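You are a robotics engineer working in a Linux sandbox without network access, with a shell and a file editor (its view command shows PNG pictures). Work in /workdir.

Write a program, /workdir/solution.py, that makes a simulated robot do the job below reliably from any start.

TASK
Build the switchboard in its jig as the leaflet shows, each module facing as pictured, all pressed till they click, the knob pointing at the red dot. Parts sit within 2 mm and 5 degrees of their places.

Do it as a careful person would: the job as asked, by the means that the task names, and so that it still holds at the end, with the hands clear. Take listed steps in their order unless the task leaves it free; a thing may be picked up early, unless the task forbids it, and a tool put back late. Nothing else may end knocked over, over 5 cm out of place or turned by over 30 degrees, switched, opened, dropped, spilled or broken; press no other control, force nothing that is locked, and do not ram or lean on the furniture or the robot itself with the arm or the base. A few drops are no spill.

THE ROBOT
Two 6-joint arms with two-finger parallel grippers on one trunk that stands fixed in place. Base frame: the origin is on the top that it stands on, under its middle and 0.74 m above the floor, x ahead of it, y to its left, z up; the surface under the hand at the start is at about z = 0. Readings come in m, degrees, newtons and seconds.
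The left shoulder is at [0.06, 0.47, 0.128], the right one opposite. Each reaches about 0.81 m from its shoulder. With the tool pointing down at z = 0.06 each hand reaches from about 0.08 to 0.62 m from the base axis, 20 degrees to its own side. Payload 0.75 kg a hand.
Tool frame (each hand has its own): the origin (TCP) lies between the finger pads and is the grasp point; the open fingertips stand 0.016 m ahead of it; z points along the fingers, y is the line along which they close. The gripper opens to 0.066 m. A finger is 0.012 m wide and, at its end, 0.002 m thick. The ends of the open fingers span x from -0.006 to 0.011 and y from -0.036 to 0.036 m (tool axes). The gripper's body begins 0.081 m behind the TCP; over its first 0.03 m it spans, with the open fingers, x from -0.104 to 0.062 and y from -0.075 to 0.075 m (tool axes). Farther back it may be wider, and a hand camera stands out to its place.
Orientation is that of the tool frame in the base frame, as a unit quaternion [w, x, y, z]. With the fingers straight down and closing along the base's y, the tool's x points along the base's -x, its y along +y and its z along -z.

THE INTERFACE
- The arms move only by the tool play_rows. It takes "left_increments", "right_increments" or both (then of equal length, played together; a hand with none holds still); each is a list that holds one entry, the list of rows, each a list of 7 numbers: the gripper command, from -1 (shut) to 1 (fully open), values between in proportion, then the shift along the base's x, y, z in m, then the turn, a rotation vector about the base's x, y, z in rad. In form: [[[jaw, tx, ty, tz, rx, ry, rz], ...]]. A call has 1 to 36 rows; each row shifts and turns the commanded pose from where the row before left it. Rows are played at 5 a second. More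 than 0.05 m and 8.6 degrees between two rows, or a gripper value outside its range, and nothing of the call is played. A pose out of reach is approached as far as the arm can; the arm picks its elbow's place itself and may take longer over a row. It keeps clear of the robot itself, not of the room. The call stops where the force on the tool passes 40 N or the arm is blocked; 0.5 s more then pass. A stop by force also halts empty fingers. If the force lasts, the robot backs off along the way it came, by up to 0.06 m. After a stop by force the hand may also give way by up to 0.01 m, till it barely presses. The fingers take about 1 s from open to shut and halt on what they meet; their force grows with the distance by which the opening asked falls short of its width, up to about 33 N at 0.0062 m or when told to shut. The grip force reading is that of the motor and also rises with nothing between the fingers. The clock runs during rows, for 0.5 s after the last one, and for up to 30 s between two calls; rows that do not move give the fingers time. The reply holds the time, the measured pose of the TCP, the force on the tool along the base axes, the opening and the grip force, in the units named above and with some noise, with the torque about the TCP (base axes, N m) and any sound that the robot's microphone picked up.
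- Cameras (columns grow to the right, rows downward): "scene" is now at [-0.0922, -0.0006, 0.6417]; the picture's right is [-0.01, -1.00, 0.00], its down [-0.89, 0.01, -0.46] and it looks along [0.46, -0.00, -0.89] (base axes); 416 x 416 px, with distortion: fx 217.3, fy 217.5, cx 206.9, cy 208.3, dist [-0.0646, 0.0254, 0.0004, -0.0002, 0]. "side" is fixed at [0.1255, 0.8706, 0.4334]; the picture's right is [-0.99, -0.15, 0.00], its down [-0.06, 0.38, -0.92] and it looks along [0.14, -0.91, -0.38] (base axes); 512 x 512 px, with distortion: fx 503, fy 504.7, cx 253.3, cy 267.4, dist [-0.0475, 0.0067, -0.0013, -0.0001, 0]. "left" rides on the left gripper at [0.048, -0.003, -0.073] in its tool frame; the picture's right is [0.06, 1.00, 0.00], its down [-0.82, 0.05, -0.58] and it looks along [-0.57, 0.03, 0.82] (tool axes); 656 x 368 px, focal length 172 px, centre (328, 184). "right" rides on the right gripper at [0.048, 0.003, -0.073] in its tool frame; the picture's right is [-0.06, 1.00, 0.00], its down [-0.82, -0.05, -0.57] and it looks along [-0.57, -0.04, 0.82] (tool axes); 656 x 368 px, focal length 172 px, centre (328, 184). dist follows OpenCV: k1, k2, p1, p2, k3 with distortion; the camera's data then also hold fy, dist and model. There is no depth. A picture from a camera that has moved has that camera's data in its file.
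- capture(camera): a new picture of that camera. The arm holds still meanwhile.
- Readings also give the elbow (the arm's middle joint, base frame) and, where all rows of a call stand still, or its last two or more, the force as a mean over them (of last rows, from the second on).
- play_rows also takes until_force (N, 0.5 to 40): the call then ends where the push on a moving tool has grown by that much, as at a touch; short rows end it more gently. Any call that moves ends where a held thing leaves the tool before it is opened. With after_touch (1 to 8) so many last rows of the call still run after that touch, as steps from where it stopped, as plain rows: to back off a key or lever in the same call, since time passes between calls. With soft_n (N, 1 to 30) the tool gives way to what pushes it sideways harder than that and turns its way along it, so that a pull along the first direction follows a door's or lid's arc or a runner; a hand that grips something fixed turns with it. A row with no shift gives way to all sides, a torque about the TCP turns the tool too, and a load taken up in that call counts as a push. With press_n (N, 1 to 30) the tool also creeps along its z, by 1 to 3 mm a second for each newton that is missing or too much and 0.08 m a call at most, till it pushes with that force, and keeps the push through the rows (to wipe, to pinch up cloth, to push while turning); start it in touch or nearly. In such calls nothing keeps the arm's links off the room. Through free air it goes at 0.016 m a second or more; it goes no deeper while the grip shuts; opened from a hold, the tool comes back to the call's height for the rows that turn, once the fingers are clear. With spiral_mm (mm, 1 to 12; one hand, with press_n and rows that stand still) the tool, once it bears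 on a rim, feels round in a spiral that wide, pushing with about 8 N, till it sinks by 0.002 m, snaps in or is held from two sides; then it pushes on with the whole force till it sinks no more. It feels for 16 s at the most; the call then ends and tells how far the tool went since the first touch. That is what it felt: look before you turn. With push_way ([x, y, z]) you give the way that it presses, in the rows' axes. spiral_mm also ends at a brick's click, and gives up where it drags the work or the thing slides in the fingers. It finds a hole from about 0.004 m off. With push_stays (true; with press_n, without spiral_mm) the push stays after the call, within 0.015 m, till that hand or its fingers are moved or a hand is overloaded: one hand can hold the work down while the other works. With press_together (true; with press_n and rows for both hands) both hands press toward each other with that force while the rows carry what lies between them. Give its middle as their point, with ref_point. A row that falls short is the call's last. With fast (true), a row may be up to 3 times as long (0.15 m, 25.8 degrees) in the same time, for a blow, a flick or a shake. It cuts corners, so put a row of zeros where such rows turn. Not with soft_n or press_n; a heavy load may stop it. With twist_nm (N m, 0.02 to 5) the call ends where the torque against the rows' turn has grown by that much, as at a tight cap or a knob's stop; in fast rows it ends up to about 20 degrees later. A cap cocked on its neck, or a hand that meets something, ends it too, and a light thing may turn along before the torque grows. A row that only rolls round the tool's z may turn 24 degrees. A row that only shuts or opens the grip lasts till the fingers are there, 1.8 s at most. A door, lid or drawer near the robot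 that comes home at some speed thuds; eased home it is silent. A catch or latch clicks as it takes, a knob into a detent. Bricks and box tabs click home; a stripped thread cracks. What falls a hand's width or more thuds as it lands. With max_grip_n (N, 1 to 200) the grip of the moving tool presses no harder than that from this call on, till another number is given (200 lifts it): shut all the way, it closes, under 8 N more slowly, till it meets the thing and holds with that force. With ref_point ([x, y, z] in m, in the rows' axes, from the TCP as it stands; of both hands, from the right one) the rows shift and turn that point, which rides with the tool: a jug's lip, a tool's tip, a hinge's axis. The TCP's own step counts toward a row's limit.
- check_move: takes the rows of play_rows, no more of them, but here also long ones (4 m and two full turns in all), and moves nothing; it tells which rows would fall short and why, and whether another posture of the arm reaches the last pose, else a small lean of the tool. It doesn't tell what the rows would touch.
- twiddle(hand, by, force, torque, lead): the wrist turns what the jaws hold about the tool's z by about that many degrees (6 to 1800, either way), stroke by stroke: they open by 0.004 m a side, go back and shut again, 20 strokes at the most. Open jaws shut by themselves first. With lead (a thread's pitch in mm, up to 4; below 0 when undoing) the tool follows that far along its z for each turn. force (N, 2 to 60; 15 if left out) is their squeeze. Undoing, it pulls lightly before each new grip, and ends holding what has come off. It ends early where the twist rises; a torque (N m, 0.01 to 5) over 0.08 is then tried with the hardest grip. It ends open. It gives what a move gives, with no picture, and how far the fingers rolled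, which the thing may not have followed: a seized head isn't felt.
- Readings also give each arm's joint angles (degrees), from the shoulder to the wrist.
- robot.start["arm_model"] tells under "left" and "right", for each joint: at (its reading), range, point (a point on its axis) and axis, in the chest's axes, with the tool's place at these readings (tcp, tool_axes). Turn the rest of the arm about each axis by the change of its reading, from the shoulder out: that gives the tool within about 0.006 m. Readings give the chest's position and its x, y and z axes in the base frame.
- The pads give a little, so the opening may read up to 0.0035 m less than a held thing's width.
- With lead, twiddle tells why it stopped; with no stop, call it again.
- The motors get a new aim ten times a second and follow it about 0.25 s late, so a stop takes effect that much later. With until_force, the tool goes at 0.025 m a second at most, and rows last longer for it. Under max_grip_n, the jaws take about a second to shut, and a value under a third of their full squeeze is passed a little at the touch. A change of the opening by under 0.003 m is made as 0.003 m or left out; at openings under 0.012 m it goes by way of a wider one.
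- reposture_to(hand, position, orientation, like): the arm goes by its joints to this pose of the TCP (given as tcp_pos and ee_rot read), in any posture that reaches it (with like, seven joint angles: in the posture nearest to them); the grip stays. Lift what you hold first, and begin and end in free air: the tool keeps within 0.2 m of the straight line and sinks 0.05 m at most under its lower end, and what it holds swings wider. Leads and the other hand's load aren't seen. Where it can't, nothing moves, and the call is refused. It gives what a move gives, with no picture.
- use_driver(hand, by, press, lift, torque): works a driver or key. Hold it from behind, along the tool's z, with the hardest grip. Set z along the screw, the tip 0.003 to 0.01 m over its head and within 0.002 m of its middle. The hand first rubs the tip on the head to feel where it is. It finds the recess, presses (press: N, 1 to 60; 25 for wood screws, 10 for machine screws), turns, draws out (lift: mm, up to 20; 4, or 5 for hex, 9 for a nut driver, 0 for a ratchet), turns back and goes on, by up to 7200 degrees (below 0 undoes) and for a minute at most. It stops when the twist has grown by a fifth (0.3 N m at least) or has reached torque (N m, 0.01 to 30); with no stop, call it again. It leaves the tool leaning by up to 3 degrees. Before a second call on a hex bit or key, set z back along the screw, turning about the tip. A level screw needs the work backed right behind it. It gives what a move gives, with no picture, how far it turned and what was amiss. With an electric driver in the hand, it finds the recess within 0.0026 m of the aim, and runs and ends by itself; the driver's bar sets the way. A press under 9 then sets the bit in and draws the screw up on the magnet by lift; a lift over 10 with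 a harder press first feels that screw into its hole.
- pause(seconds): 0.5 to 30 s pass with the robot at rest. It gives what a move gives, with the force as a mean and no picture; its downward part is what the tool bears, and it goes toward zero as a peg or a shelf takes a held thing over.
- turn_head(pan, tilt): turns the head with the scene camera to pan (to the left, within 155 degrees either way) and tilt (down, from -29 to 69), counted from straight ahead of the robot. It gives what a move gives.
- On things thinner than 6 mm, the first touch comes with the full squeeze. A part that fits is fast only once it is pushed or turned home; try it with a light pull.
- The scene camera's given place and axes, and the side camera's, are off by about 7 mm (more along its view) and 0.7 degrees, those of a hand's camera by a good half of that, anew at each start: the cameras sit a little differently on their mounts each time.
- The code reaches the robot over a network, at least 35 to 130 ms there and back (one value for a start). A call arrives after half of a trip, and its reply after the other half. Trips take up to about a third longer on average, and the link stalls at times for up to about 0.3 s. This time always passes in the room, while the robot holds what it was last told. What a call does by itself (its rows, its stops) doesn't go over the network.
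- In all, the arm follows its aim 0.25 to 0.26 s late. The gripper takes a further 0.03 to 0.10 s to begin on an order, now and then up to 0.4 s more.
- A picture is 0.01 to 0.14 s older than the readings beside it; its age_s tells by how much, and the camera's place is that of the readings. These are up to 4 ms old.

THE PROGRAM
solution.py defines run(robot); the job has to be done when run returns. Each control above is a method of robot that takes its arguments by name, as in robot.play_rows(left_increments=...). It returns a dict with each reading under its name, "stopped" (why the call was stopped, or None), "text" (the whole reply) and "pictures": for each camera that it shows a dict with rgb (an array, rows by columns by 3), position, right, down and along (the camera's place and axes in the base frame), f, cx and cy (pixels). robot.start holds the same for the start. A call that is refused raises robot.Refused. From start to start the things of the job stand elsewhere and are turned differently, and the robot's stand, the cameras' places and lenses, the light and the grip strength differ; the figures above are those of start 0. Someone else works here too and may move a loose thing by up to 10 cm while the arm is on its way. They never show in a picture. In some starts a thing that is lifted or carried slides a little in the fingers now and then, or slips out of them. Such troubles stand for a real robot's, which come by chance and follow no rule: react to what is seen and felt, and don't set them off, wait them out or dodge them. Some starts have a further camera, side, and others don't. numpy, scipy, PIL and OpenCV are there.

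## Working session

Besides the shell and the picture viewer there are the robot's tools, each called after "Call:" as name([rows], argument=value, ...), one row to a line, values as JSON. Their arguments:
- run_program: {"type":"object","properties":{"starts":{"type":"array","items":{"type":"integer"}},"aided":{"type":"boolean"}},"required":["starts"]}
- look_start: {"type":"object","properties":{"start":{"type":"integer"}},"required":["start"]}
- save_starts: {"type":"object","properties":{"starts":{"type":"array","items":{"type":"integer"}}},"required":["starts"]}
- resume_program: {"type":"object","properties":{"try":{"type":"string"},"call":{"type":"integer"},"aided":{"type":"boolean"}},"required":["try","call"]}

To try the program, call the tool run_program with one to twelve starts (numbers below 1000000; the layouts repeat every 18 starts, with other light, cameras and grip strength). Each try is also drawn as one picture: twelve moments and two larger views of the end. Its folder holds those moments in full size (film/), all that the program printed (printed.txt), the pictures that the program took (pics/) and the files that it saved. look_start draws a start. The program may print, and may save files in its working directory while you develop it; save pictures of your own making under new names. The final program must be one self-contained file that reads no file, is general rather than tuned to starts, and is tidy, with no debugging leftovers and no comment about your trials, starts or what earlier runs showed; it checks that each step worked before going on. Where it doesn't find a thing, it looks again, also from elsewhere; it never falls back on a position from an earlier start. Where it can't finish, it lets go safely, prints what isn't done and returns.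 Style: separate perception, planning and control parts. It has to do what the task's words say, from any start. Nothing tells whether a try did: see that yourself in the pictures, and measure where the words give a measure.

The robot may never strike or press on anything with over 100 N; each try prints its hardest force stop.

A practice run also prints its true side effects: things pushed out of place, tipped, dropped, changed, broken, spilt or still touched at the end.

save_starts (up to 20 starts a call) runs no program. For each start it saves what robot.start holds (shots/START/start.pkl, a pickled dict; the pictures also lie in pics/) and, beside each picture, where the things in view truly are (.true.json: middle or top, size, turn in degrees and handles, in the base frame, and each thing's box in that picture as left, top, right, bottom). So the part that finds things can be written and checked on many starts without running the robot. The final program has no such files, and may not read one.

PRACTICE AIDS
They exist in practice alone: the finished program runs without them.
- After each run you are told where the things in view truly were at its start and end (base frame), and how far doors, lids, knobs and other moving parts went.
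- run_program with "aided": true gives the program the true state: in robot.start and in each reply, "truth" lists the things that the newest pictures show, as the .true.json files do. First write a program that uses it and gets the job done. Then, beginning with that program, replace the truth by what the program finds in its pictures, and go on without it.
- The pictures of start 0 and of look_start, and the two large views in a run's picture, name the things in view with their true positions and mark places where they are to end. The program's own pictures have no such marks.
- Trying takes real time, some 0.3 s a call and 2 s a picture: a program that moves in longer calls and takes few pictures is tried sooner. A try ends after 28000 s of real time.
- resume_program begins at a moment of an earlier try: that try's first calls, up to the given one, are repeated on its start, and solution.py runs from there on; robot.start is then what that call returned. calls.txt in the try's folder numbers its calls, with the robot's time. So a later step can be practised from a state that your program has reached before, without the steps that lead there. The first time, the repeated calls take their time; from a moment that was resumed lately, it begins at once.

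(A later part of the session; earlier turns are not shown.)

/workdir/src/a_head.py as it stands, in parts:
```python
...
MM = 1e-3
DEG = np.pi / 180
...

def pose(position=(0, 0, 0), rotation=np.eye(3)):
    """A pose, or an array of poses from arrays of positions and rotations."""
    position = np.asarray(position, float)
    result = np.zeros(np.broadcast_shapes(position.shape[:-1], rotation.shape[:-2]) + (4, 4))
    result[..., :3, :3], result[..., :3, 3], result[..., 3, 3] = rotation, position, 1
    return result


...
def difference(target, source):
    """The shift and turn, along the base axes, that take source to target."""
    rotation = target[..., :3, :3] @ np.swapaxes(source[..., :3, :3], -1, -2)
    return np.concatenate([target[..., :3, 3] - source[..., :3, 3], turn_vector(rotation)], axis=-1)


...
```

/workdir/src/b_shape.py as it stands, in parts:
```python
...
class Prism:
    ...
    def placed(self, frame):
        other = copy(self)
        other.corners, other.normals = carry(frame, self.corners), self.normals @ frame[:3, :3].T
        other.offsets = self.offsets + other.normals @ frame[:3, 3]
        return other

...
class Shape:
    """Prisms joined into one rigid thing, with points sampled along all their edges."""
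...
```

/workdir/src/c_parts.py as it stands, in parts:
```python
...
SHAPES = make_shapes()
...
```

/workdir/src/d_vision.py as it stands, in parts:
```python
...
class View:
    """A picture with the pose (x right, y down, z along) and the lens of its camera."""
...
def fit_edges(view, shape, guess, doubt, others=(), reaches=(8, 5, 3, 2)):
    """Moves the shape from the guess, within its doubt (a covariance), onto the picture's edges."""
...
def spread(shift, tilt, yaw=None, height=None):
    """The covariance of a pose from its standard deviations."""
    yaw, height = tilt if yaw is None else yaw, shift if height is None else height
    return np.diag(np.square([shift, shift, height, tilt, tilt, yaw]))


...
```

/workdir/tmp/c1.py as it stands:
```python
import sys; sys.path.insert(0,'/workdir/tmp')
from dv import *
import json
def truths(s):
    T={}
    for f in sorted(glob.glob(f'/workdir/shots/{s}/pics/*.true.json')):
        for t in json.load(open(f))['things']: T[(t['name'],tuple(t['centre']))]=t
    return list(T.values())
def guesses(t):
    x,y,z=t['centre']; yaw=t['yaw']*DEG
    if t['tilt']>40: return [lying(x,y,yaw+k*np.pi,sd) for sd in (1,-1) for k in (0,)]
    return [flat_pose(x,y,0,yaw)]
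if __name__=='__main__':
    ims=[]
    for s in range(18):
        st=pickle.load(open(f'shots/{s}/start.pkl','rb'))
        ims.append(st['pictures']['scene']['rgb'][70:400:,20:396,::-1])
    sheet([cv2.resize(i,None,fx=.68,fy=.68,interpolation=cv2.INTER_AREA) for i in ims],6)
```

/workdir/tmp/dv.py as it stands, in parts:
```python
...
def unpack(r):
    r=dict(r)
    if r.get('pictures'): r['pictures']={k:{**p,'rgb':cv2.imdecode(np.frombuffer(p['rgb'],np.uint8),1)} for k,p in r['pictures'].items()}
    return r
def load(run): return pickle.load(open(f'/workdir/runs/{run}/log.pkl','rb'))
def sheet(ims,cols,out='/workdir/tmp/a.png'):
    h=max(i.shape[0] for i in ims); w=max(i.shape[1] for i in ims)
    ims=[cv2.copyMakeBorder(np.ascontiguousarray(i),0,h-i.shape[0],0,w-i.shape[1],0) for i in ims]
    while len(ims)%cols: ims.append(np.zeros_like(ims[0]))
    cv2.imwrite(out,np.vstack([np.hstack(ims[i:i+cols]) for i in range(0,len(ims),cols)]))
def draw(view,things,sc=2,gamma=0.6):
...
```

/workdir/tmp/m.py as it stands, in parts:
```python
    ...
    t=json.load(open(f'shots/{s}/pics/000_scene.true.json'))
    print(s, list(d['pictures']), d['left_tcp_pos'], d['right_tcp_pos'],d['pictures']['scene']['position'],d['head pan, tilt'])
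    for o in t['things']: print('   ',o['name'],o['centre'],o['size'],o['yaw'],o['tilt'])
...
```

```bash
cd /workdir && cat tmp/dev.py tmp/rec.py tmp/ov.py tmp/off.py tmp/calls.py
```

```text
import traceback, os
REPLAY = globals().get('REPLAY')
_dbg = {'R': None, 'f': None, 'clock': 0}
def mmdeg(d): return np.r_[d[:3]*1000, np.degrees(d[3:])].round(1)
def dbg(*a):
    R = _dbg['R']; n = sum(e[0] != 'note' for e in R.log) - 1
    c = [e[2]["clock"] for e in R.log[-12:] if isinstance(e[2], dict) and "clock" in e[2]]
    print(f'#{n} {c[-1] if c else 0:.0f}s', *a, file=_dbg['f'], flush=True)
def _wrap(owner, name, before=None, after=None):
    old = owner[name] if isinstance(owner, dict) else getattr(owner, name)
    static = not isinstance(owner, dict) and isinstance(owner.__dict__[name], staticmethod)
    def new(*a, **k):
        if before: before(*a, **k)
        r = old(*a, **k)
        if after: after(r, *a, **k)
        return r
    if isinstance(owner, dict): owner[name] = new
    else: setattr(owner, name, staticmethod(new) if static else new)
def _fr(f): return f'({f[0,3]:.3f},{f[1,3]:.3f},{f[2,3]:.3f}) {rest_of(f)} y{np.degrees(yaw_of(f)):.0f}'
def _shot(view, tag, things): _dbg['R'].note('fit', view.frame, tag, things)
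def _after_refit(r, view, part, *a, **k):
    dbg('   refit', part.kind, '->', None if r is None else f'{r.kind} {r.score:.2f} {mmdeg(difference(r.frame, part.frame))}')
    _shot(view, 'refit' if r else 'FAIL', [((r or part).kind, (r or part).frame)])
def _after_rec(r, view, kinds, place, *a, **k):
    dbg('   recognise', place[:2].round(3), '->', None if r is None else f'{r.kind} {r.score:.0f} {_fr(r.frame)}')
    _shot(view, 'rec', [(r.kind, r.frame)] if r else [])
_wrap(globals(), 'refit', after=_after_refit)
def _after_held(r, view, part, tool, *a, **k):
    pinch = tool @ PINCH
    dbg('   held', part.kind, '->', None if r is None else f'{r.score:.2f} slip {mmdeg(difference(inverse(pinch) @ r.frame @ inverse(part.frame) @ pinch, np.eye(4)))}')
    _shot(view, 'refit' if r else 'FAIL', [((r or part).kind, (r or part).frame)])
_wrap(globals(), 'refit_held', after=_after_held)
_wrap(globals(), 'recognise', after=_after_rec)
_wrap(globals(), 'find_mount', after=lambda r, *a: dbg('mount', round(r[1], 2), mmdeg(difference(r[0], a[1]))))
_wrap(globals(), 'find_jig_closely', after=lambda r, v, g, **k: (dbg('  jig', round(r.agreement, 2), mmdeg(difference(r.frame, g))), _shot(v, 'jig', [('jig', r.frame)])))
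_wrap(Scout, 'find_jig', after=lambda r, s: dbg('jig', _fr(s.bench.jig.frame), [(p.kind, _fr(p.frame)) for p in s.bench.loose]))
_wrap(Scout, '_take_in', after=lambda r, s, v: dbg('specks', [(k.kinds[0][:2], *k.middle[:2].round(2).tolist(), round(k.score, 2)) for k in s.bench.specks if k.score > .1]))
_wrap(Scout, '_examine', before=lambda s, v, k: dbg('examine', k.kinds[0], k.middle[:2].round(3), round(k.score, 2)))
_wrap(Scout, 'sight', after=lambda r, s, arm, part, board: dbg('   sight board', mmdeg(difference(r, board)), 'part in board', mmdeg(difference(inverse(r) @ part.frame, np.eye(4)))))
_wrap(Fitter, 'pick', before=lambda s, arm, part, g: dbg('PICK', arm.side, part.kind, _fr(part.frame), f'lean {np.degrees(np.arccos(min(1, -(part.frame @ g.tool)[2, 2]))):.0f} w{g.width * 1000:.0f}'))
_wrap(Fitter, 'put_down', before=lambda s, arm, f: dbg('PUT', arm.side, arm.part.kind, _fr(f)))
_wrap(Fitter, 'seat', before=lambda s, arm, f: dbg('SEAT', arm.side, arm.part.kind), after=lambda r, *a: dbg('SEATED'))
_wrap(Fitter, '_press', before=lambda *a: dbg(' press'))
_wrap(Fitter, '_push', after=lambda r, arm, home, *a: dbg('  pushed', mmdeg(difference(arm.tool, home)), arm.force, 'clicks', arm.clicks))
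_wrap(Fitter, '_let_go', before=lambda arm, o: dbg('  let go', _fr(arm.tool @ inverse(arm.grasp.tool)), arm.force))
_wrap(Arm, 'set_jaw', after=lambda r, arm, o, **k: dbg(f'  jaw {o * 1000:.0f} -> {arm.opening * 1000:.1f}'))
_wrap(Job, '_recover', before=lambda s: dbg('!!! MISHAP', traceback.format_exc().strip().splitlines()[-1], [l.split()[-1] for l in traceback.format_exc().splitlines() if l.startswith('  File') and not l.endswith('new')]))
_plain_run = run
def run(robot):
    np.set_printoptions(suppress=True, linewidth=200, precision=3)
    R = _dbg['R'] = Recorder(robot, *(REPLAY or ())); _dbg['f'] = open(globals().get('DBG', 'dbg.txt'), 'w')
    try: _plain_run(R)
    except BaseException: dbg(traceback.format_exc()); raise
    finally:
        dbg('END', f'cpu {time.process_time():.0f}s')
        if 'DBG' not in globals(): R.save()
import pickle, time
class Recorder:
    def __init__(s, robot, replay=None, upto=0):
        s.robot = robot; s.Refused = robot.Refused; s.t0 = time.time(); s.old = []
        if replay:
            L = [e for e in pickle.load(open(f'/workdir/runs/{replay}/log.pkl', 'rb')) if e[0] != 'note']
            s.start = s.unpack(L[0][2]); s.old = L[1:upto + 1]
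        else: s.start = robot.start
        s.log = [('start', {}, s.pack(s.start), 0)]
    def pack(s, r):
        r = dict(r)
        if r.get('pictures'):
            r['pictures'] = {k: {**p, 'rgb': cv2.imencode('.png', np.asarray(p['rgb']))[1].tobytes()} for k, p in r['pictures'].items()}
        return r
    def unpack(s, r):
        r = dict(r)
        if r.get('pictures'): r['pictures'] = {k: {**p, 'rgb': cv2.imdecode(np.frombuffer(p['rgb'], np.uint8), 1)} for k, p in r['pictures'].items()}
        return r
    def note(s, *a): s.log.append(('note', {}, a, time.time() - s.t0))
    def __getattr__(s, name):
        def call(**kw):
            if s.old:
                e = s.old.pop(0); assert e[0] == name, ('replay differs', len(s.log), e[0], name); s.log.append(e)
                if isinstance(e[2], str): raise s.Refused(e[2])
                return s.unpack(e[2])
            try:
                r = getattr(s.robot, name)(**kw)
            except s.Refused as e:
                s.log.append((name, kw, str(e), time.time() - s.t0)); raise
            s.log.append((name, kw, s.pack(r), time.time() - s.t0)); return r
        return call
    def save(s): pickle.dump(s.log, open('log.pkl', 'wb'))
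# ov.py run first last [cols] : overlays of the fits noted for pictures in a range of calls
import sys; sys.path.insert(0,'/workdir/tmp')
from dv import *
run=sys.argv[1]; sel=sys.argv[2]; cols=int(sys.argv[3]) if len(sys.argv)>3 else 3; half=int(sys.argv[4]) if len(sys.argv)>4 else 110
want=set()
for w in sel.split(','):
    a,_,b=w.partition('-'); want|=set(range(int(a),int(b or a)+1))
n=-1; shots={}
for e in load(run):
    if e[0]!='note':
        n+=1
        if e[0]=='capture' and n in want: shots[n]=[e,None,[],'']
    elif e[2][0]=='fit' and n in shots: shots[n][1]=e[2][1]; shots[n][2]+=e[2][3]; shots[n][3]+=e[2][2]+' '
ims=[]
for n,(e,fr,things,tag) in shots.items():
    pic=list(unpack(e[2])['pictures'].values())[0]; v=View(pic,fr); sc=1500/cols/(2*half*1.3)
    im=np.ascontiguousarray(draw(v,[(SHAPES[k],f) for k,f in things],sc))
    c=v.project(carry(things[0][1],SHAPES[things[0][0]].centre)) if things else np.array(v.hidden.shape[::-1])/2
    H,W=v.hidden.shape; hw=min(int(half*1.3),W//2); hh=min(half,H//2); c=np.clip(c,(hw,hh),(W-hw,H-hh))
    im=im[int((c[1]-hh)*sc):int((c[1]+hh)*sc),int((c[0]-hw)*sc):int((c[0]+hw)*sc)].copy()
    cv2.putText(im,f'{n} {tag} {[k for k,_ in things]}',(4,16),0,.55,(0,255,255),1); ims.append(im)
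sheet(ims,cols)
# off.py RUN : runs the current sources against a logged run as far as the calls match; log in tmp/off.txt
import sys,glob,os
os.chdir('/workdir/tmp')
g={'REPLAY':(sys.argv[1],10**6),'DBG':'/workdir/tmp/off.txt'}
for n in sorted(glob.glob('/workdir/src/*.py'))+['/workdir/tmp/rec.py','/workdir/tmp/dev.py']: exec(compile(open(n).read(),n,'exec'),g)
class End(BaseException): pass
class Fake:
    class Refused(Exception): pass
    def __getattr__(s,n):
        def f(**k): raise End(n)
        return f
try: g['run'](Fake())
except (End,AssertionError) as e: print('ended',repr(e))
# calls.py run a-b : compact listing of calls
import sys; sys.path.insert(0,'/workdir/tmp')
from dv import *
run=sys.argv[1]; a,_,b=sys.argv[2].partition('-'); a=int(a); b=int(b or a)
n=-1
np.set_printoptions(suppress=True,linewidth=200,precision=3)
for e in load(run):
    if e[0]=='note': continue
    n+=1
    if not a<=n<=b: continue
    if e[0]=='play_rows':
        side='left' if 'left_increments' in e[1] else 'right'
        rows=np.array(e[1][side+'_increments'][0]); r=e[2]
        if isinstance(r,str): print(n,'REFUSED',r); continue
        opts={k:v for k,v in e[1].items() if 'incr' not in k}
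        print(n,side[0],f'{len(rows)}rows jaw{(rows[-1,0]+1)*33:.0f}',(rows[:,1:4].sum(0)*1000).round(1),np.degrees(rows[:,4:].sum(0)).round(1),opts or '','->',f"{r['clock']:.0f}s",np.array(r[side+'_tcp_pos']),'q',r[side+'_joint angles'],'F',r[side+'_force'],f"w{r[side+'_grip_width']*1000:.1f}",r.get('heard') or '',(r['stopped'] or '')[:90])
    else: print(n,e[0],e[1])
```

```bash
cd /workdir && grep -n "" runs/020_start3/dbg.txt | sed -n 1,400p | cut -c1-190 | awk 'NR>=95 && NR<=200'
```

```text
95:#148 240s    sight board [-0.4  0.6  0.1 -0.   0.1 -0. ] part in board [-77.6   0.4  65.9  -6.3   8.9   0.2]
96:#151 247s    held pilot -> 0.85 slip [-0.1  0.1  0.1 -0.2  0.3  0. ]
97:#151 247s    sight board [-0.7  0.9 -0.6 -0.  -0.   0.1] part in board [-72.8   7.1  54.8  -5.2   8.4  -0.2]
98:#153 250s    held pilot -> 0.86 slip [ 0.1 -0.1 -0.4 -0.2 -0.4 -0.1]
99:#153 250s    sight board [ 1.4 -2.2  2.5 -0.1 -0.1 -0.1] part in board [-80.7   2.   83.5  -5.    8.1  -0.1]
100:#155 252s    held pilot -> 0.93 slip [ 0.   0.   0.1 -0.   0.4 -0. ]
101:#155 252s    sight board [ 0.6 -1.2  1.7 -0.4 -0.1  0. ] part in board [-83.9  -3.6  53.6  -7.4  11.4  -0.1]
102:#157 253s    held pilot -> 0.82 slip [-0.1  0.   0.2 -0.  -0.3 -0. ]
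103:#157 253s    sight board [-1.2  2.2 -3.8  0.6  0.1  0.1] part in board [-79.5  -1.3  57.   -6.9   9.8  -0.2]
104:#159 258s    held pilot -> 0.76 slip [-0.2  0.1  0.3 -0.1  0.3  0.1]
105:#159 258s    sight board [-1.1  2.4 -0.8  0.  -0.  -0.1] part in board [-75.5   4.4  39.9   0.9  -1.    0.3]
106:#161 262s    held pilot -> 0.86 slip [ 0.1 -0.1 -0.2  0.1  0.1  0. ]
107:#161 262s    sight board [-0.  -0.2 -0.   0.1  0.  -0. ] part in board [-74.7   5.2  73.4   1.2  -1.4   0.2]
108:#163 264s    held pilot -> 0.81 slip [-0.   0.  -0.1 -0.   0.1 -0. ]
109:#163 264s    sight board [ 2.1 -4.1  6.5 -0.9 -0.1 -0. ] part in board [-83.   -4.8  53.9  -7.2  11.3   0.3]
110:#165 265s    held pilot -> 0.82 slip [ 0.  -0.  -0.1 -0.  -0.4  0. ]
111:#165 265s    sight board [-0.7  1.6 -5.5  0.8  0.2  0.1] part in board [-79.7  -1.3  64.3  -6.9   9.2   0.1]
112:#168 271s    held pilot -> 0.84 slip [-0.1  0.1  0.2 -0.1  0.3  0. ]
113:#168 271s    sight board [-1.5  2.8 -0.8  0.1  0.  -0. ] part in board [-66.9   7.2  40.    0.7  -0.5   0. ]
114:#170 274s    held pilot -> 0.85 slip [ 0.  -0.1 -0.1 -0.   0.1 -0. ]
115:#170 274s    sight board [ 0.   0.2 -0.1  0.1 -0.  -0. ] part in board [-59.5  10.4  90.7   1.5  -2.   -0.1]
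116:#172 276s    held pilot -> 0.95 slip [-0.   0.1  0.   0.   0.1 -0.1]
117:#172 276s    sight board [ 0.3 -1.   0.2 -0.1  0.1  0. ] part in board [-83.1  -1.4  42.8  -7.7  11.6  -0. ]
118:#174 277s    held pilot -> 0.82 slip [-0.  -0.  -0.   0.  -0.4  0. ]
119:#174 277s    sight board [ 0.5 -1.   0.8 -0.1  0.  -0. ] part in board [-80.1  -0.3  65.1  -6.7   9.3   0.1]
120:#177 284s    held pilot -> 0.84 slip [-0.1  0.  -0.1 -0.   0.2 -0.1]
121:#177 284s    sight board [-0.8  1.7 -1.1  0.  -0.1  0.1] part in board [-68.7  10.4  40.2   0.4  -0.7  -0.3]
122:#178 286s !!! MISHAP <run_path>.Mishap: the pilot does not enter its seat ['_persist', '_fit', '_move', 'seat', '_enter']
123:#178 286s SEAT left pilot
124:#180 288s    held pilot -> 0.84 slip [ 0.1 -0.1 -0.3 -0.2 -0.3 -0. ]
125:#180 288s    sight board [-0.3  0.3 -0.5 -0.1  0.1 -0.1] part in board [-81.7   0.   69.1  -0.7   1.3   0.1]
126:#182 289s    held pilot -> 0.95 slip [-0.2  0.   0.3  0.1  0.5  0. ]
127:#182 289s !!! MISHAP <run_path>.Mishap: the board is not seen clearly ['_persist', '_fit', '_move', 'seat', '_enter', 'sight']
128:#183 291s SEAT left pilot
129:#185 293s    held pilot -> 0.94 slip [ 0.  -0.  -0.   0.  -0.1  0. ]
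130:#185 293s    sight board [-0.2  0.2 -0.3 -0.   0.  -0. ] part in board [-81.2  -0.2  84.3  -0.2  -0.    0. ]
131:#187 294s    held pilot -> 0.91 slip [-0.1  0.  -0.1  0.1  0.1 -0. ]
132:#187 294s    sight board [ 2.4 -4.3  5.9 -0.9 -0.1 -0. ] part in board [-84.5  -4.3  53.9  -7.3  11.8   0.3]
133:#189 296s    held pilot -> 0.81 slip [-0.   0.   0.1  0.  -0.3  0. ]
134:#189 296s    sight board [-0.9  1.2 -5.1  0.6  0.1  0. ] part in board [-77.9  -0.5  64.1  -6.9   9.   -0.3]
135:#192 302s    held pilot -> 0.81 slip [-0.2  0.1  0.2 -0.1  0.3  0.1]
136:#192 302s    sight board [-1.6  3.  -1.1  0.1  0.1  0. ] part in board [-72.9   5.7  39.8   0.7  -0.7   0.1]
137:#194 304s    held pilot -> 0.85 slip [ 0.1 -0.1 -0.2  0.1  0.  -0.1]
138:#194 304s    sight board [-0.  -0.   0.3 -0.   0.  -0. ] part in board [-72.3   5.8  67.    0.5  -0.4   0. ]
139:#196 306s    held pilot -> 0.92 slip [-0.1  0.1  0.1  0.1  0.1  0. ]
140:#196 306s    sight board [ 2.6 -4.9  7.2 -0.9 -0.2  0. ] part in board [-84.6  -4.2  50.8  -7.8  11.8  -0.2]
141:#198 307s    held pilot -> 0.81 slip [-0.   0.   0.1  0.1 -0.2 -0. ]
142:#198 307s    sight board [-1.2  2.4 -7.4  0.9  0.2  0.1] part in board [-77.9   1.2  61.2  -7.1   9.3  -0. ]
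143:#200 313s    held pilot -> 0.86 slip [-0.1  0.  -0.1 -0.2  0.2  0.1]
144:#200 313s    sight board [-1.4  2.3  0.  -0.   0.  -0.1] part in board [-68.7   8.8  40.2   0.7  -0.7   0.3]
145:#202 315s    held pilot -> 0.90 slip [ 0.  -0.1 -0.  -0.1  0.1  0. ]
146:#202 315s    sight board [ 0.1  0.1  0.1  0.1  0.  -0. ] part in board [-62.8  12.4  83.7   1.5  -1.7   0.6]
147:#204 317s    held pilot -> 0.76 slip [-0.1  0.1  0.1  0.1 -0.2  0. ]
148:#204 317s    sight board [-0.   0.  -0.2 -0.1  0.1  0.1] part in board [-81.7  -3.5  51.4  -7.4  10.7  -0.2]
149:#206 320s    held pilot -> 0.79 slip [ 0.  0.  0.  0. -0.  0.]
150:#206 320s    sight board [ 0.3 -0.5  0.2 -0.1 -0.1 -0. ] part in board [-81.1  -1.9  57.4  -7.1  10.5   0.1]
151:#208 328s    held pilot -> 0.90 slip [-0.1 -0.   0.1  0.  -0.2  0.1]
152:#208 328s    sight board [ 0.1  0.6 -0.1  0.  -0.2  0. ] part in board [-79.7  -0.3  32.    0.2  -0.7  -0.1]
153:#210 330s    held pilot -> 0.83 slip [ 0.1 -0.  -0.2 -0.1  0.1 -0. ]
154:#210 330s    sight board [ 2.3  0.5  3.8  0.1 -1.8  0.8] part in board [-80.7  -1.5  56.3  -1.8  -0.3  -1.1]
155:#212 336s    held pilot -> 0.88 slip [-0.1 -0.  -0.1 -0.1 -0.3 -0.1]
156:#212 336s    sight board [-2.  -0.6 -3.6 -0.2  0.8 -0.7] part in board [-80.2   3.5  38.9   1.6  -0.9   1.2]
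157:#214 338s    held pilot -> 0.83 slip [ 0.1 -0.  -0.2 -0.2  0.2 -0. ]
158:#214 338s    sight board [-0.1  0.4  0.3  0.2  0.2 -0. ] part in board [-81.8   3.6  67.6   1.9  -0.8   1.3]
159:#216 340s    held pilot -> 0.81 slip [-0.1  0.1  0.3  0.   0.1 -0. ]
160:#216 340s    sight board [ 0.  -0.8 -0.2 -0.1  0.5  0. ] part in board [-80.9   0.9  60.5  -6.4  10.    0.3]
161:#218 345s    held pilot -> 0.77 slip [-0.1  0.   0.2 -0.1  0.1 -0.1]
162:#218 345s    sight board [-0.5  0.5 -0.3 -0.   0.2 -0.1] part in board [-78.2   5.4  39.1   1.2  -0.8  -0. ]
163:#219 350s !!! MISHAP <run_path>.Mishap: the pilot does not enter its seat ['_persist', '_fit', '_move', 'seat', '_enter']
164:#220 351s SEAT left pilot
165:#222 352s    held pilot -> 0.86 slip [ 0.1 -0.1 -0.3 -0.  -0.1 -0. ]
166:#222 352s    sight board [ 0.   0.1 -0.3 -0.1  0.   0. ] part in board [-80.5   1.4  89.8   0.3  -0.6  -0.3]
167:#224 354s    held pilot -> 0.88 slip [ 0.3 -0.  -0.3 -0.8  1.  -0.7]
168:#224 354s    sight board [ 0.2 -1.3  0.3 -0.3  0.2  0. ] part in board [-83.8  -2.5  56.6  -6.2  12.2   0.8]
169:#226 356s    held pilot -> 0.81 slip [-0.3 -0.1  0.3  0.1 -0.9  0.2]
170:#226 356s    sight board [ 0.1  0.2 -0.1  0.1  0.1  0.1] part in board [-79.4  -0.6  61.4  -6.7   9.3  -0.1]
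171:#228 361s    held pilot -> 0.83 slip [ 1.   0.1  1.   0.5 11.3 -1. ]
172:#228 361s    sight board [-0.2  1.3 -0.3  0.1 -0.1 -0.1] part in board [-79.4   0.5  33.2   0.2  10.    0.6]
173:#230 364s    held pilot -> 0.79 slip [ 0.3 -0.1 -0.5  0.   0.7 -0.1]
174:#230 364s    sight board [-0.5 -0.4  0.3  0.   0.   0. ] part in board [-80.6   0.1  56.7  -0.1  11.    0.5]
175:#232 371s    held pilot -> 0.74 slip [-0.3  0.   0.4 -0.2 -0.1  0. ]
176:#232 371s    sight board [-0.1 -0.1 -0.2  0.2 -0.   0.1] part in board [-76.6   3.1  39.    0.8  -1.5   0.2]
177:#234 375s    held pilot -> 0.88 slip [ 0.2 -0.1 -0.4 -0.   0.8  0. ]
178:#234 375s    sight board [ 0.2  0.1  0.1 -0.1 -0.1 -0. ] part in board [-78.4   1.4  69.3   0.8  -0.9   0.1]
179:#236 377s    held pilot -> 0.76 slip [ 0.  -0.  -0.1 -0.  -0.4 -0. ]
180:#236 377s    sight board [-0.3 -0.3  0.2 -0.   0.1 -0. ] part in board [-82.4  -0.9  59.4  -6.8  10.    0.4]
181:#238 384s    held pilot -> 0.94 slip [ 0.5  0.  -0.7  0.6  1.2  0.3]
182:#238 384s    sight board [ 0.4  0.  -0.3  0.1  0.1 -0.1] part in board [-79.7   0.7  38.1  -0.1   0.2  -0.2]
183:#240 387s    held pilot -> 0.87 slip [-0.4  0.   0.5 -0.1 -0.7  0. ]
184:#240 387s    sight board [-0.1  0.1  0.1 -0.1 -0.   0.1] part in board [-78.4   0.3  65.5  -0.5  -0.   -0.5]
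185:#242 388s    held pilot -> 0.84 slip [-0.  -0.   0.1 -0.1 -0.2  0. ]
186:#242 388s    sight board [ 0.   0.1  0.1 -0.   0.1 -0. ] part in board [-78.7  -1.2  60.2  -6.7   9.9   0.1]
187:#244 394s    held pilot -> 0.86 slip [-0.6 -0.2  0.9  0.  -0.7 -0.1]
188:#244 394s    sight board [-0.1  0.4 -0.1  0.1 -0.  -0.2] part in board [-78.4  -0.4  28.8   0.   -0.8   0.6]
189:#253 403s   pushed [ 0.2 -3.3 -1.1 -1.4 -0.5  0.3] [-1.5  1.2 17.9] clicks 1
190:#253 403s   let go (0.336,-0.010,0.021) upright y-90 [-1.5  1.2 17.9]
191:#255 404s   jaw 54 -> 53.7
192:#257 406s    refit pilot -> pilot 0.99 [ 0.1  0.2  0.5 -0.1 -0.2 -0.2]
193:#257 406s    sight board [-0.3 -0.5  0.4 -0.1  0.   0. ] part in board [-80.7   0.1  22.5   0.2  -0.1  -0.2]
194:#257 406s SEATED
195:#257 406s PICK right rocker (0.361,-0.280,0.009) right side y-89 lean 26 w45
196:#260 414s    refit rocker -> rocker 0.97 [ 0.9 -0.3  0.1 -0.6  0.1 -0.1]
197:#262 416s    refit rocker -> rocker 0.97 [-0.   0.1  0.5 -0.8  0.2 -0. ]
198:#264 419s   jaw 0 -> 43.8
199:#266 421s    held rocker -> 0.97 slip [ 1.2 -0.1 -2.6  0.   0.6  0.1]
200:#266 421s PUT right rocker (0.320,-0.270,0.000) upright y-60
```

```bash
cd /workdir && python3 tmp/calls.py 020_start3 133-178 | grep -v capture | cut -c1-230; cat tmp/dv.py
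```

```text
134 l 7rows jaw0 [  13.5 -125.1   35.1] [  1.2   3.   29.2]  -> 225s [ 0.334 -0.009  0.124] q [60.7, 40.4, 0.0, 48.6, -1.3, 87.5, -27.5] F [-4.4, 8.6, -2.6] w43.9  
136 l 6rows jaw0 [ -0.    0.1 -33.6] [ 10.2   7.1   0.8]  -> 227s [ 0.333 -0.01   0.089] q [60.5, 62.4, 0.0, 13.9, -0.4, 113.2, -27.1] F [-1.2, 3.4, 0.6] w43.9  
138 l 3rows jaw0 [-0.7 -2.4 -2.7] [-0.1 -0.6 -0.2]  -> 228s [ 0.333 -0.013  0.089] q [60.7, 62.8, 0.0, 12.9, -0.7, 112.9, -27.0] F [0.8, -0.6, -0.1] w43.9  
140 l 3rows jaw0 [ 1.5  3.2  1.5] [ 0.2  0.8 -0. ]  -> 230s [ 0.334 -0.01   0.09 ] q [60.4, 61.7, 0.0, 15.0, -0.4, 112.5, -27.0] F [-2.5, 4.6, -0.5] w43.9  
141 l 24rows jaw0 [ 3.5 -8.8 -3. ] [-12.4  -8.4  -0.2]  -> 235s [ 0.343 -0.024  0.088] q [60.4, 68.3, 0.0, 1.5, -0.6, 114.0, -27.3] F [-2.2, 4.6, -1.1] w43.9  
143 l 10rows jaw0 [ 0.  -0.  52.2] [ 5.9  4.2  0.1]  -> 238s [ 0.339 -0.019  0.116] q [60.6, 62.7, 0.0, 7.2, -0.7, 113.8, -27.3] F [-0.1, -0.6, -2.5] w43.9  
145 l 5rows jaw0 [  1.4  -0.2 -46.8] [ 2.9  3.9  0.2]  -> 239s [ 0.338 -0.018  0.086] q [59.9, 64.6, 0.0, 9.7, 1.4, 112.5, -27.0] F [1.2, -1.1, -0.1] w43.9  
147 l 3rows jaw0 [ 1.3 -2.7 31.9] [-3.5 -1.7 -0.2]  -> 240s [ 0.34  -0.021  0.102] q [59.8, 64.7, 0.0, 6.3, 1.6, 113.3, -27.0] F [0.3, -0.8, -2.7] w43.9  
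149 l 3rows jaw0 [ -3.5   3.5 -33.2] [ 4.   1.9 -0.4]  -> 242s [ 0.337 -0.018  0.091] q [59.9, 65.5, 0.0, 6.7, 1.5, 114.0, -27.1] F [2.3, -2.4, 2.3] w43.9  
150 l 24rows jaw0 [-0.3  3.8 -4.8] [-12.4  -8.3  -0. ]  -> 247s [ 0.345 -0.025  0.09 ] q [59.7, 67.9, 0.0, 1.8, 1.1, 113.4, -27.6] F [2.8, -4.9, 1.9] w43.8  
152 l 10rows jaw0 [ 3.7 -4.6 55.7] [ 7.7  5.3  0.2]  -> 250s [ 0.341 -0.019  0.12 ] q [59.8, 59.9, 0.0, 12.1, 1.0, 111.2, -27.6] F [0.6, -0.7, -1.7] w43.8  
154 l 5rows jaw0 [ -3.7  -0.5 -49.8] [ 4.2  3.2  0. ]  -> 252s [ 0.337 -0.018  0.09 ] q [59.8, 61.7, 0.0, 14.7, 1.8, 110.1, -27.3] F [-1.4, 4.8, 0.3] w43.8  
156 l 2rows jaw0 [ 2.4 -1.7  5.7] [-1.2 -0.5  0.2]  -> 253s [ 0.338 -0.021  0.092] q [59.8, 60.9, 0.0, 15.7, 1.8, 108.8, -27.4] F [0.1, 0.9, 0.2] w43.8  
158 l 24rows jaw0 [-2.7  6.4 -5.8] [-11.4  -8.2  -0.3]  -> 258s [ 0.338 -0.015  0.078] q [60.0, 38.9, 0.0, 60.4, 0.6, 72.7, -28.1] F [6.1, -8.7, 2.6] w43.8  
160 l 9rows jaw0 [ 2.9 -1.3 43.3] [-1.5 -0.9  0.4]  -> 262s [ 0.339 -0.015  0.111] q [60.0, 37.7, 0.0, 56.2, 0.5, 77.6, -28.1] F [0.9, -0.6, -2.5] w43.8  
162 l 4rows jaw0 [ -2.7  -2.7 -41. ] [ 13.7   9.7   0. ]  -> 264s [ 0.336 -0.019  0.093] q [59.9, 58.2, 0.0, 21.1, 1.9, 106.5, -27.1] F [-4.0, 6.6, 0.2] w43.8  
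164 l 2rows jaw0 [ 3.3 -1.3  4.7] [-0.9 -0.1 -0. ]  -> 265s [ 0.339 -0.02   0.1  ] q [59.6, 60.2, 0.0, 15.7, 2.4, 109.0, -27.2] F [-2.1, 4.0, -0.5] w43.8  
166 l 2rows jaw0 [-3.4 -0.5 -7.2] [ 1.2 -0.1 -0.3]  -> 266s [ 0.337 -0.019  0.088] q [59.8, 60.4, 0.0, 17.6, 1.9, 108.1, -27.2] F [1.7, -2.4, 1.7] w43.8  
167 l 24rows jaw0 [ 2.4 -3.   0.1] [-12.3  -8.1  -0.5]  -> 271s [ 0.341 -0.023  0.077] q [60.1, 41.6, 0.0, 55.5, 0.8, 75.5, -28.2] F [6.1, -9.2, 2.7] w43.8  
169 l 9rows jaw0 [ 4.5 -6.5 43.9] [-1.1 -0.6  0.2]  -> 274s [ 0.344 -0.029  0.129] q [60.1, 41.4, 0.0, 46.2, 0.8, 83.3, -28.1] F [-3.4, 5.4, -2.7] w43.8  
171 l 7rows jaw0 [ -3.8  14.7 -59.5] [ 14.3   9.9   0.5]  -> 276s [ 0.338 -0.016  0.076] q [59.5, 58.9, 0.0, 22.9, 2.1, 105.4, -27.7] F [-5.9, 7.8, -1.0] w43.8  
173 l 4rows jaw0 [ 0.6 -2.  39.5] [-3.4 -1.8  0. ]  -> 277s [ 0.339 -0.018  0.1  ] q [59.4, 58.4, 0.0, 19.1, 2.4, 107.4, -27.5] F [-2.0, 2.0, -1.6] w43.8  
175 l 3rows jaw0 [ -0.8   0.2 -30.3] [ 3.3  1.3 -0.2]  -> 279s [ 0.339 -0.016  0.085] q [59.5, 61.3, 0.0, 16.5, 1.9, 109.2, -27.5] F [-3.0, 5.1, -0.1] w43.8  
176 l 24rows jaw0 [ 3.  -4.8  4.3] [-13.1  -8.3  -0.6]  -> 284s [ 0.344 -0.021  0.077] q [59.5, 41.7, 0.0, 55.4, 1.2, 75.5, -29.1] F [6.1, -8.7, 3.4] w43.8  
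178 l 9rows jaw0 [ 6.3 -7.2 43.8] [-1.1 -0.6 -0. ]  -> 286s [ 0.349 -0.029  0.127] q [59.5, 41.9, 0.0, 45.6, 1.2, 83.4, -29.1] F [-4.4, 5.8, -1.7] w43.8  
import pickle,numpy as np,sys,glob,cv2
_g={}
for _n in sorted(glob.glob('/workdir/src/*.py'))+['/workdir/tmp/rec.py','/workdir/tmp/xlib.py']: exec(compile(open(_n).read(),_n,'exec'),_g)
globals().update(_g)
np.set_printoptions(precision=2,suppress=True,linewidth=200,sign=' ')
def read_pose(r, side):
    w,x,y,z = r[side+'_ee_rot']; return pose(r[side+'_tcp_pos'], Rotation.from_quat([x,y,z,w]).as_matrix())
def unpack(r):
    r=dict(r)
    if r.get('pictures'): r['pictures']={k:{**p,'rgb':cv2.imdecode(np.frombuffer(p['rgb'],np.uint8),1)} for k,p in r['pictures'].items()}
    return r
def load(run): return pickle.load(open(f'/workdir/runs/{run}/log.pkl','rb'))
def sheet(ims,cols,out='/workdir/tmp/a.png'):
    h=max(i.shape[0] for i in ims); w=max(i.shape[1] for i in ims)
    ims=[cv2.copyMakeBorder(np.ascontiguousarray(i),0,h-i.shape[0],0,w-i.shape[1],0) for i in ims]
    while len(ims)%cols: ims.append(np.zeros_like(ims[0]))
    cv2.imwrite(out,np.vstack([np.hstack(ims[i:i+cols]) for i in range(0,len(ims),cols)]))
def draw(view,things,sc=2,gamma=0.6):
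    im=cv2.resize((255*(view.rgb/255)**gamma).astype(np.uint8),None,fx=sc,fy=sc,interpolation=cv2.INTER_CUBIC)
    for i,(sh,fr) in enumerate(things):
        o=Outline(view,sh,fr,[t for j,t in enumerate(things) if j!=i])
        if len(o)==0: continue
        px,_=o.in_picture(view,fr); off,cl=o.search(view,fr,2)
        for u,a,c in zip(px,off,cl):
            cv2.circle(im,tuple(np.round(((u+.5)*sc-.5)*8).astype(int)),8,(255,255,0) if abs(a)<.9 and c>.35 else (255,0,0),-1,cv2.LINE_AA,3)
    return im[:,:,::-1]
```

```bash
cd /workdir && python3 tmp/ov.py 020_start3 155,157,159,163,165,168 3 150
```

```text
(no output)
```

```bash
cd /workdir && cat > tmp/b1.py <<'E'
import sys; sys.path.insert(0,'/workdir/tmp')
from dv import *
run='020_start3'
n=-1; shots={}
L=load(run); prev=None
for e in L:
    if e[0]!='note':
        n+=1
        if e[0]=='capture': shots[n]=[e,None,[],prev]
        prev=e
    elif e[2][0]=='fit' and n in shots: shots[n][1]=e[2][1]; shots[n][2]+=e[2][3]
jig=[t[1] for s in shots.values() for t in s[2] if t[0]=='jig'][-1]
print(jig)
grid=Shape([p.placed(pose((0,0,.03))) for p in SHAPES['grid'].prisms]+SHAPES['jig'].prisms,3.)
ims=[]
for n in (135,137,139,155,157,159,161,163,165,168,185,187,189,196,198):
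    e,fr,things,prev=shots[n]; r=unpack(e[2]); pic=list(r['pictures'].values())[0]; v=View(pic,fr)
    fit=fit_edges(v,grid,jig,spread(5*MM,1*DEG),[(SHAPES[k],f) for k,f in things],(12,9,6,4,2))
    print(n,round(fit.agreement,2),fit.count,difference(fit.frame,jig)*np.repeat([1000,57.3],3),'age',pic.get('age_s'),'cam',np.array(pic['position'])*1000,'tcp',np.array(prev[2]['left_tcp_pos'])*1000, np.array(r.get('left_tcp_pos',[0,0,0]))*1000)
    if n in (157,163,165,196): ims.append(draw(v,[(grid,fit.frame)]+[(SHAPES[k],f) for k,f in things],1.2))
sheet(ims,2)
E
python3 tmp/b1.py
```

```text
[[-0.    1.    0.    0.33]
 [-1.   -0.   -0.01 -0.09]
 [-0.01 -0.    1.    0.  ]
 [ 0.    0.    0.    1.  ]]
135 0.91 688 [ 0.36 -0.75 -0.74 -0.42  0.28 -0.08] age 0.109 cam [ 326.1   41.8  194.2] tcp [333.9  -9.3 123.9] [ 0  0  0]
137 0.81 771 [ 0.61 -0.64 -5.25  0.17  0.7  -0.1 ] age 0.121 cam [ 334.2   27.   167.4] tcp [333.2  -9.7  88.6] [ 0  0  0]
139 0.8 765 [ 2.12 -3.5  -0.13 -0.54  0.3  -0.11] age 0.12 cam [ 333.6   24.5  167.7] tcp [333.4 -13.   89.1] [ 0  0  0]
155 0.84 697 [ 2.88 -5.47  3.66 -1.11 -0.64 -0.12] age 0.114 cam [ 338.8   23.4  167.2] tcp [337.2 -18.2  90.5] [ 0  0  0]
157 0.86 752 [ 1.63 -3.37 -0.18 -0.51 -0.43 -0.08] age 0.112 cam [ 339.2   22.2  167.6] tcp [338.3 -20.7  92. ] [ 0  0  0]
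159 0.75 790 [ 0.5  -0.54 -0.81 -0.32 -0.26 -0.19] age 0.106 cam [ 329.1   42.3  143.1] tcp [337.9 -14.6  77.7] [ 0  0  0]
161 0.84 666 [ 0.5  -0.83 -0.83 -0.3  -0.25 -0.18] age 0.098 cam [ 329.5   41.9  176.1] tcp [338.6 -15.4 111.1] [ 0  0  0]
163 0.85 704 [ 2.67 -5.02  5.72 -1.31 -0.61 -0.2 ] age 0.108 cam [ 337.1   24.1  169. ] tcp [336.  -18.6  93. ] [ 0  0  0]
165 0.88 718 [ 1.75 -3.49  0.01 -0.47 -0.19 -0.16] age 0.126 cam [ 339.8   23.7  174.6] tcp [338.9 -20.   99.7] [ 0  0  0]
168 0.78 752 [ 0.46 -0.88 -0.74 -0.51 -0.37 -0.17] age 0.13 cam [ 333.    33.   143.5] tcp [340.6 -23.2  77.5] [ 0  0  0]
185 0.9 605 [ 0.4  -0.71 -0.99 -0.47 -0.3  -0.11] age 0.116 cam [ 326.9   46.7  188.4] tcp [333.9  -8.7 121.8] [ 0  0  0]
187 0.83 701 [ 2.84 -5.11  5.04 -1.33 -0.67 -0.12] age 0.107 cam [ 338.1   25.3  168.9] tcp [336.5 -16.5  92.5] [ 0  0  0]
189 0.9 757 [ 1.77 -3.73 -0.02 -0.54 -0.4  -0.13] age 0.105 cam [ 340.7   23.   174.3] tcp [339.4 -20.9  98.9] [ 0  0  0]
196 0.85 706 [ 3.07 -5.8   6.34 -1.58 -0.89 -0.07] age 0.1 cam [ 339.3   25.7  166.8] tcp [337.1 -16.4  91. ] [ 0  0  0]
198 0.87 750 [ 1.5  -3.08 -0.97 -0.39 -0.26 -0.1 ] age 0.129 cam [ 342.2   23.4  170.7] tcp [341.1 -20.7  96. ] [ 0  0  0]
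```

View /workdir/tmp/a.png

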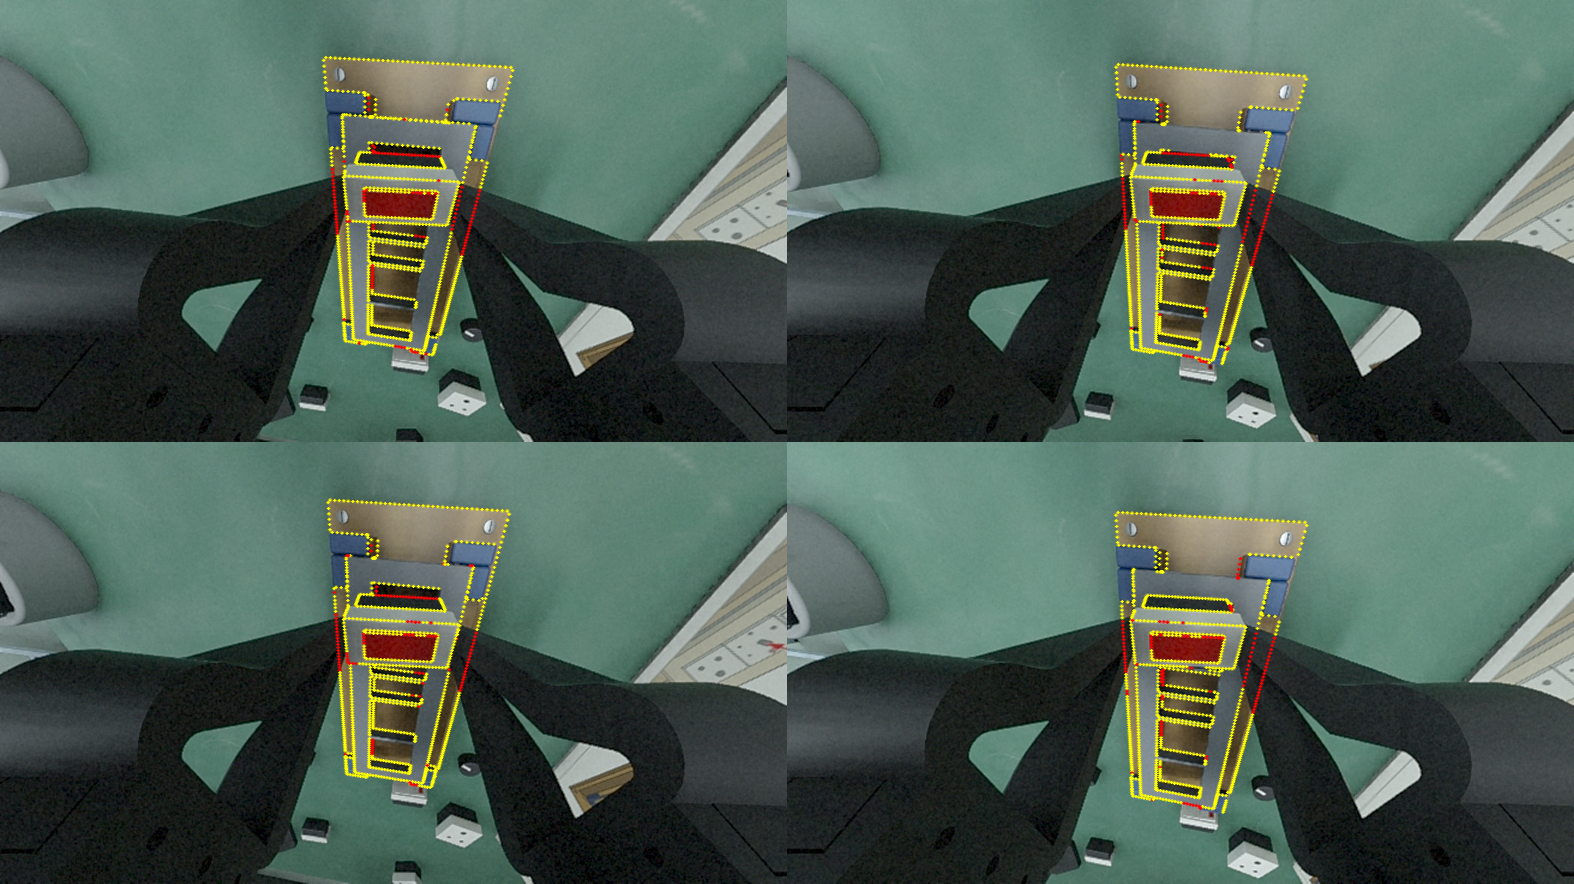

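```bash
cd /workdir && cat tmp/p1.py; python3 - <<'E'
import json,glob
for s in range(18):
    T={}
    for f in glob.glob(f'/workdir/shots/{s}/pics/*.true.json'):
        d=json.load(open(f))
        for t in (d if isinstance(d,list) else d.get('things',d)):
            T[t['name']]=t
    if s==0: print(list(T.values())[0])
    print(s,' '.join(f"{n[:3]}{n[-1] if n[-1].isdigit() else ''}({(t.get('middle') or t.get('top'))[0]:.2f},{(t.get('middle') or t.get('top'))[1]:.2f},{t.get('turn',t.get('turn_deg',0)):.0f})" for n,t in sorted(T.items())))
E
```

```text
import sys,time; sys.path.insert(0,'/workdir/tmp')
from c1 import *
class Fake:
    def __init__(s,st): s.start=st
def world(s,rng,jit=0):
    st=pickle.load(open(f'shots/{s}/start.pkl','rb')); v=View(st['pictures']['scene'])
    B=Bench([Arm(Fake(st),sd) for sd in ('left','right')])
    jig=find_large(v,'jig',(.28,0,0),.35); B.set_jig(jig,find_leaflet(v,jig.frame)); B.places=TopView(v,[]).table_places(.03)
    E=[]
    for t in truths(s):
        if KIND.get(t['name']) in('grid','plate'): E.append(find_large(v,KIND[t['name']],(.25,0,0),.55).frame[:2,3]-t['centre'][:2])
    E=np.mean(E,0)
    for t in truths(s):
        t['centre'][:2]+=E
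        if t['name'] in KIND:
            k=KIND[t['name']]; rest='upright' if t['tilt']<40 else rng.choice(['left side','right side'])
            B.loose.append(Part(k,resting(k,rest,np.r_[t['centre'][:2],0],np.array([t['yaw']*DEG+jit*rng.uniform(0,7)]))[0]))
    for a in B.arms: park(a)
    return B
def park(a): a.joints=a.model.joints(pose(a.chain.shoulder*(1,1,0)+(.25,0,.26),DOWN)); a.parked=True
def drive(B,a,goal,opening,part=None,g=None):
    for o in B.arms:
        if o is not a: park(o)
    a.parked=False
    p=B.room(a,part).route(goal,opening,None if part is None else part_balls(part.shape,inverse(g.tool)))
    a.joints=a.model.joints(goal)
    return 'NOROUTE' if p is None else len(p)
if __name__=='__main__':
  for s in map(int,sys.argv[2:]):
    rng=np.random.default_rng(s+int(sys.argv[1])*100); B=world(s,rng,int(sys.argv[1])>0); t0=time.time(); out=f'{s} jig {B.jig.frame[:2,3]} cal {[len(calibration_poses(B.room(a),B.jig.frame)) for a in B.arms]} looks {sum(look_pose([B.room(a) for a in B.arms],p.middle*(1,1,0)) is not None for p in B.loose)}:'
    for kind,x,z in STEPS:
        seat=B.jig.frame@pose((x*MM,0,z*MM)); part=min((p for p in B.loose if p.kind==kind),key=lambda p:length(p.middle-B.jig.middle)); out+=f' | {kind[:3]}'
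        for n in range(5):
            c=MovePlanner(B,part,seat).first_grasp()
            if c is None: out+=' NOGRASP'; break
            a,g=c; r1=drive(B,a,part.frame@g.tool@pose(-STANDOFF*Z),g.opening); a.joints=a.model.joints(B.room(a).raised(part.frame@g.tool,LIFT))
            lean=np.degrees(np.arccos(min(1,-(part.frame@g.tool)[2,2])))
            T=MovePlanner(B,part,seat).destination(a,g)
            if T is None: out+=' NODEST'; break
            fin=np.allclose(T[:3,3],seat[:3,3])
            r2=drive(B,a,B.room(a).raised(T@g.tool,CARRYING_HEIGHT-T[2,3] if fin else LIFT),g.width,part,g); part.frame=T
            out+=f' {a.side[0]}{lean:.0f}({r1},{r2})'
            if fin: break
            a.joints=a.model.joints(T@g.tool@pose(-STANDOFF*Z))
        B.add_fitted(part,seat)
    print(out,f'{time.time()-t0:.0f}s',flush=True)
{'name': 'module grid', 'centre': [0.228, 0.243, 0.005], 'size': [0.208, 0.074, 0.01], 'yaw': 94.0, 'tilt': 0, 'foot_top_z': [0.0, 0.01], 'box': [343, 0, 515, 87]}Traceback (most recent call last):
  File "<stdin>", line 9, in <module>
  File "<stdin>", line 9, in <genexpr>
TypeError: 'NoneType' object is not subscriptable
```

```bash
cd /workdir && python3 - <<'E'
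import json,glob
for s in range(18):
    T={}
    for f in glob.glob(f'/workdir/shots/{s}/pics/*.true.json'):
        d=json.load(open(f))
        for t in (d if isinstance(d,list) else d.get('things',d)):
            T[t['name']]=t
    if s==0: print(list(T))
    print(s,' '.join(f"{n.replace('module ','')[:2]}({t['centre'][0]*100:.0f},{t['centre'][1]*100:.0f}"+(f",{t['yaw']:.0f}" if t['size'][0]>.1 else 'L' if t['tilt']>40 else '')+")" for n,t in sorted(T.items())))
E
```

```text
['module grid', 'pilot light', 'rocker switch', 'fan regulator', 'outlet module', 'regulator knob', 'face plate', 'switchboard leaflet']
0 fa(48,30,-120) fa(13,-19) gr(23,24,94) ou(19,-29) pi(22,-10L) re(40,-28) ro(47,-18L) sw(63,-8,-95)
1 fa(44,16,84) fa(27,-40) gr(20,24,167) ou(33,-26) pi(44,-2L) re(41,-18) ro(34,-17L) sw(62,3,-86)
2 fa(42,39,-73) fa(36,-27) gr(7,17,154) ou(21,-14) pi(27,-39L) re(36,7) ro(29,-23L) sw(52,1,-89)
3 fa(55,26,4) fa(39,-53) gr(20,30,-65) ou(44,-31) pi(12,-30L) re(43,-19) ro(21,-22L) sw(62,-14,-95)
4 fa(41,34,59) fa(21,1) gr(14,24,-19) ou(37,-27) pi(14,-21L) re(45,-16) ro(42,-3L) sw(65,9,-85)
5 fa(40,22,98) fa(35,-29) gr(10,24,-168) ou(39,-13) pi(21,8L) re(32,-9) ro(23,-10L) sw(60,-0,-98)
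6 fa(46,34,-6) fa(40,-6) gr(23,40,-132) ou(34,-28) pi(3,-12L) re(39,-17) ro(29,-16L) sw(58,-0,-99)
7 fa(47,24,-54) fa(21,-36) gr(17,20,-129) ou(31,-34) pi(38,-43L) re(38,-19) ro(20,-18L) sw(59,-17,-93)
8 fa(37,30,135) fa(42,-36) gr(9,16,89) ou(18,-37) pi(13,-8L) re(42,-28) ro(34,-21L) sw(56,-9,-88)
9 fa(38,41,-107) fa(35,-29) gr(16,19,77) ou(45,-29) pi(48,-11L) re(41,-17) ro(34,-18L) sw(65,4,-93)
10 fa(47,42,-50) fa(48,-33) gr(15,8,79) ou(40,-24) pi(28,-34L) re(49,-26) ro(32,-17L) sw(64,-5,-94)
11 fa(35,39,10) fa(35,-48) gr(14,19,-166) ou(38,-28) pi(15,-0L) re(41,1) ro(28,-19L) sw(55,-3,-89)
12 fa(35,32,-128) fa(34,-38) gr(11,27,139) ou(38,-23) pi(18,-20L) re(44,-1) ro(42,-14L) sw(62,-10,-88)
13 fa(50,20,-88) fa(29,-53) gr(15,26,149) ou(34,-32) pi(46,-23L) re(47,-38) ro(46,-10L) sw(61,-17,-88)
14 fa(13,-27,163) fa(-1,16) gr(39,-21,-15) ou(13,22) pi(22,35L) re(5,29) ro(18,15L)
15 fa(25,33,177) fa(47,-48) gr(14,10,2) ou(35,-37) pi(49,-36L) re(44,-19) ro(23,-22L) sw(67,-16,-86)
16 fa(26,31,-96) fa(26,-29) gr(10,17,-76) ou(37,-17) pi(11,-15L) re(37,-2) ro(21,-16L) sw(52,15,-86)
17 fa(40,40,-90) fa(41,-36) gr(15,30,-8) ou(39,-25) pi(24,-22L) re(33,-14) ro(26,-14L) sw(58,-7,-98)
```

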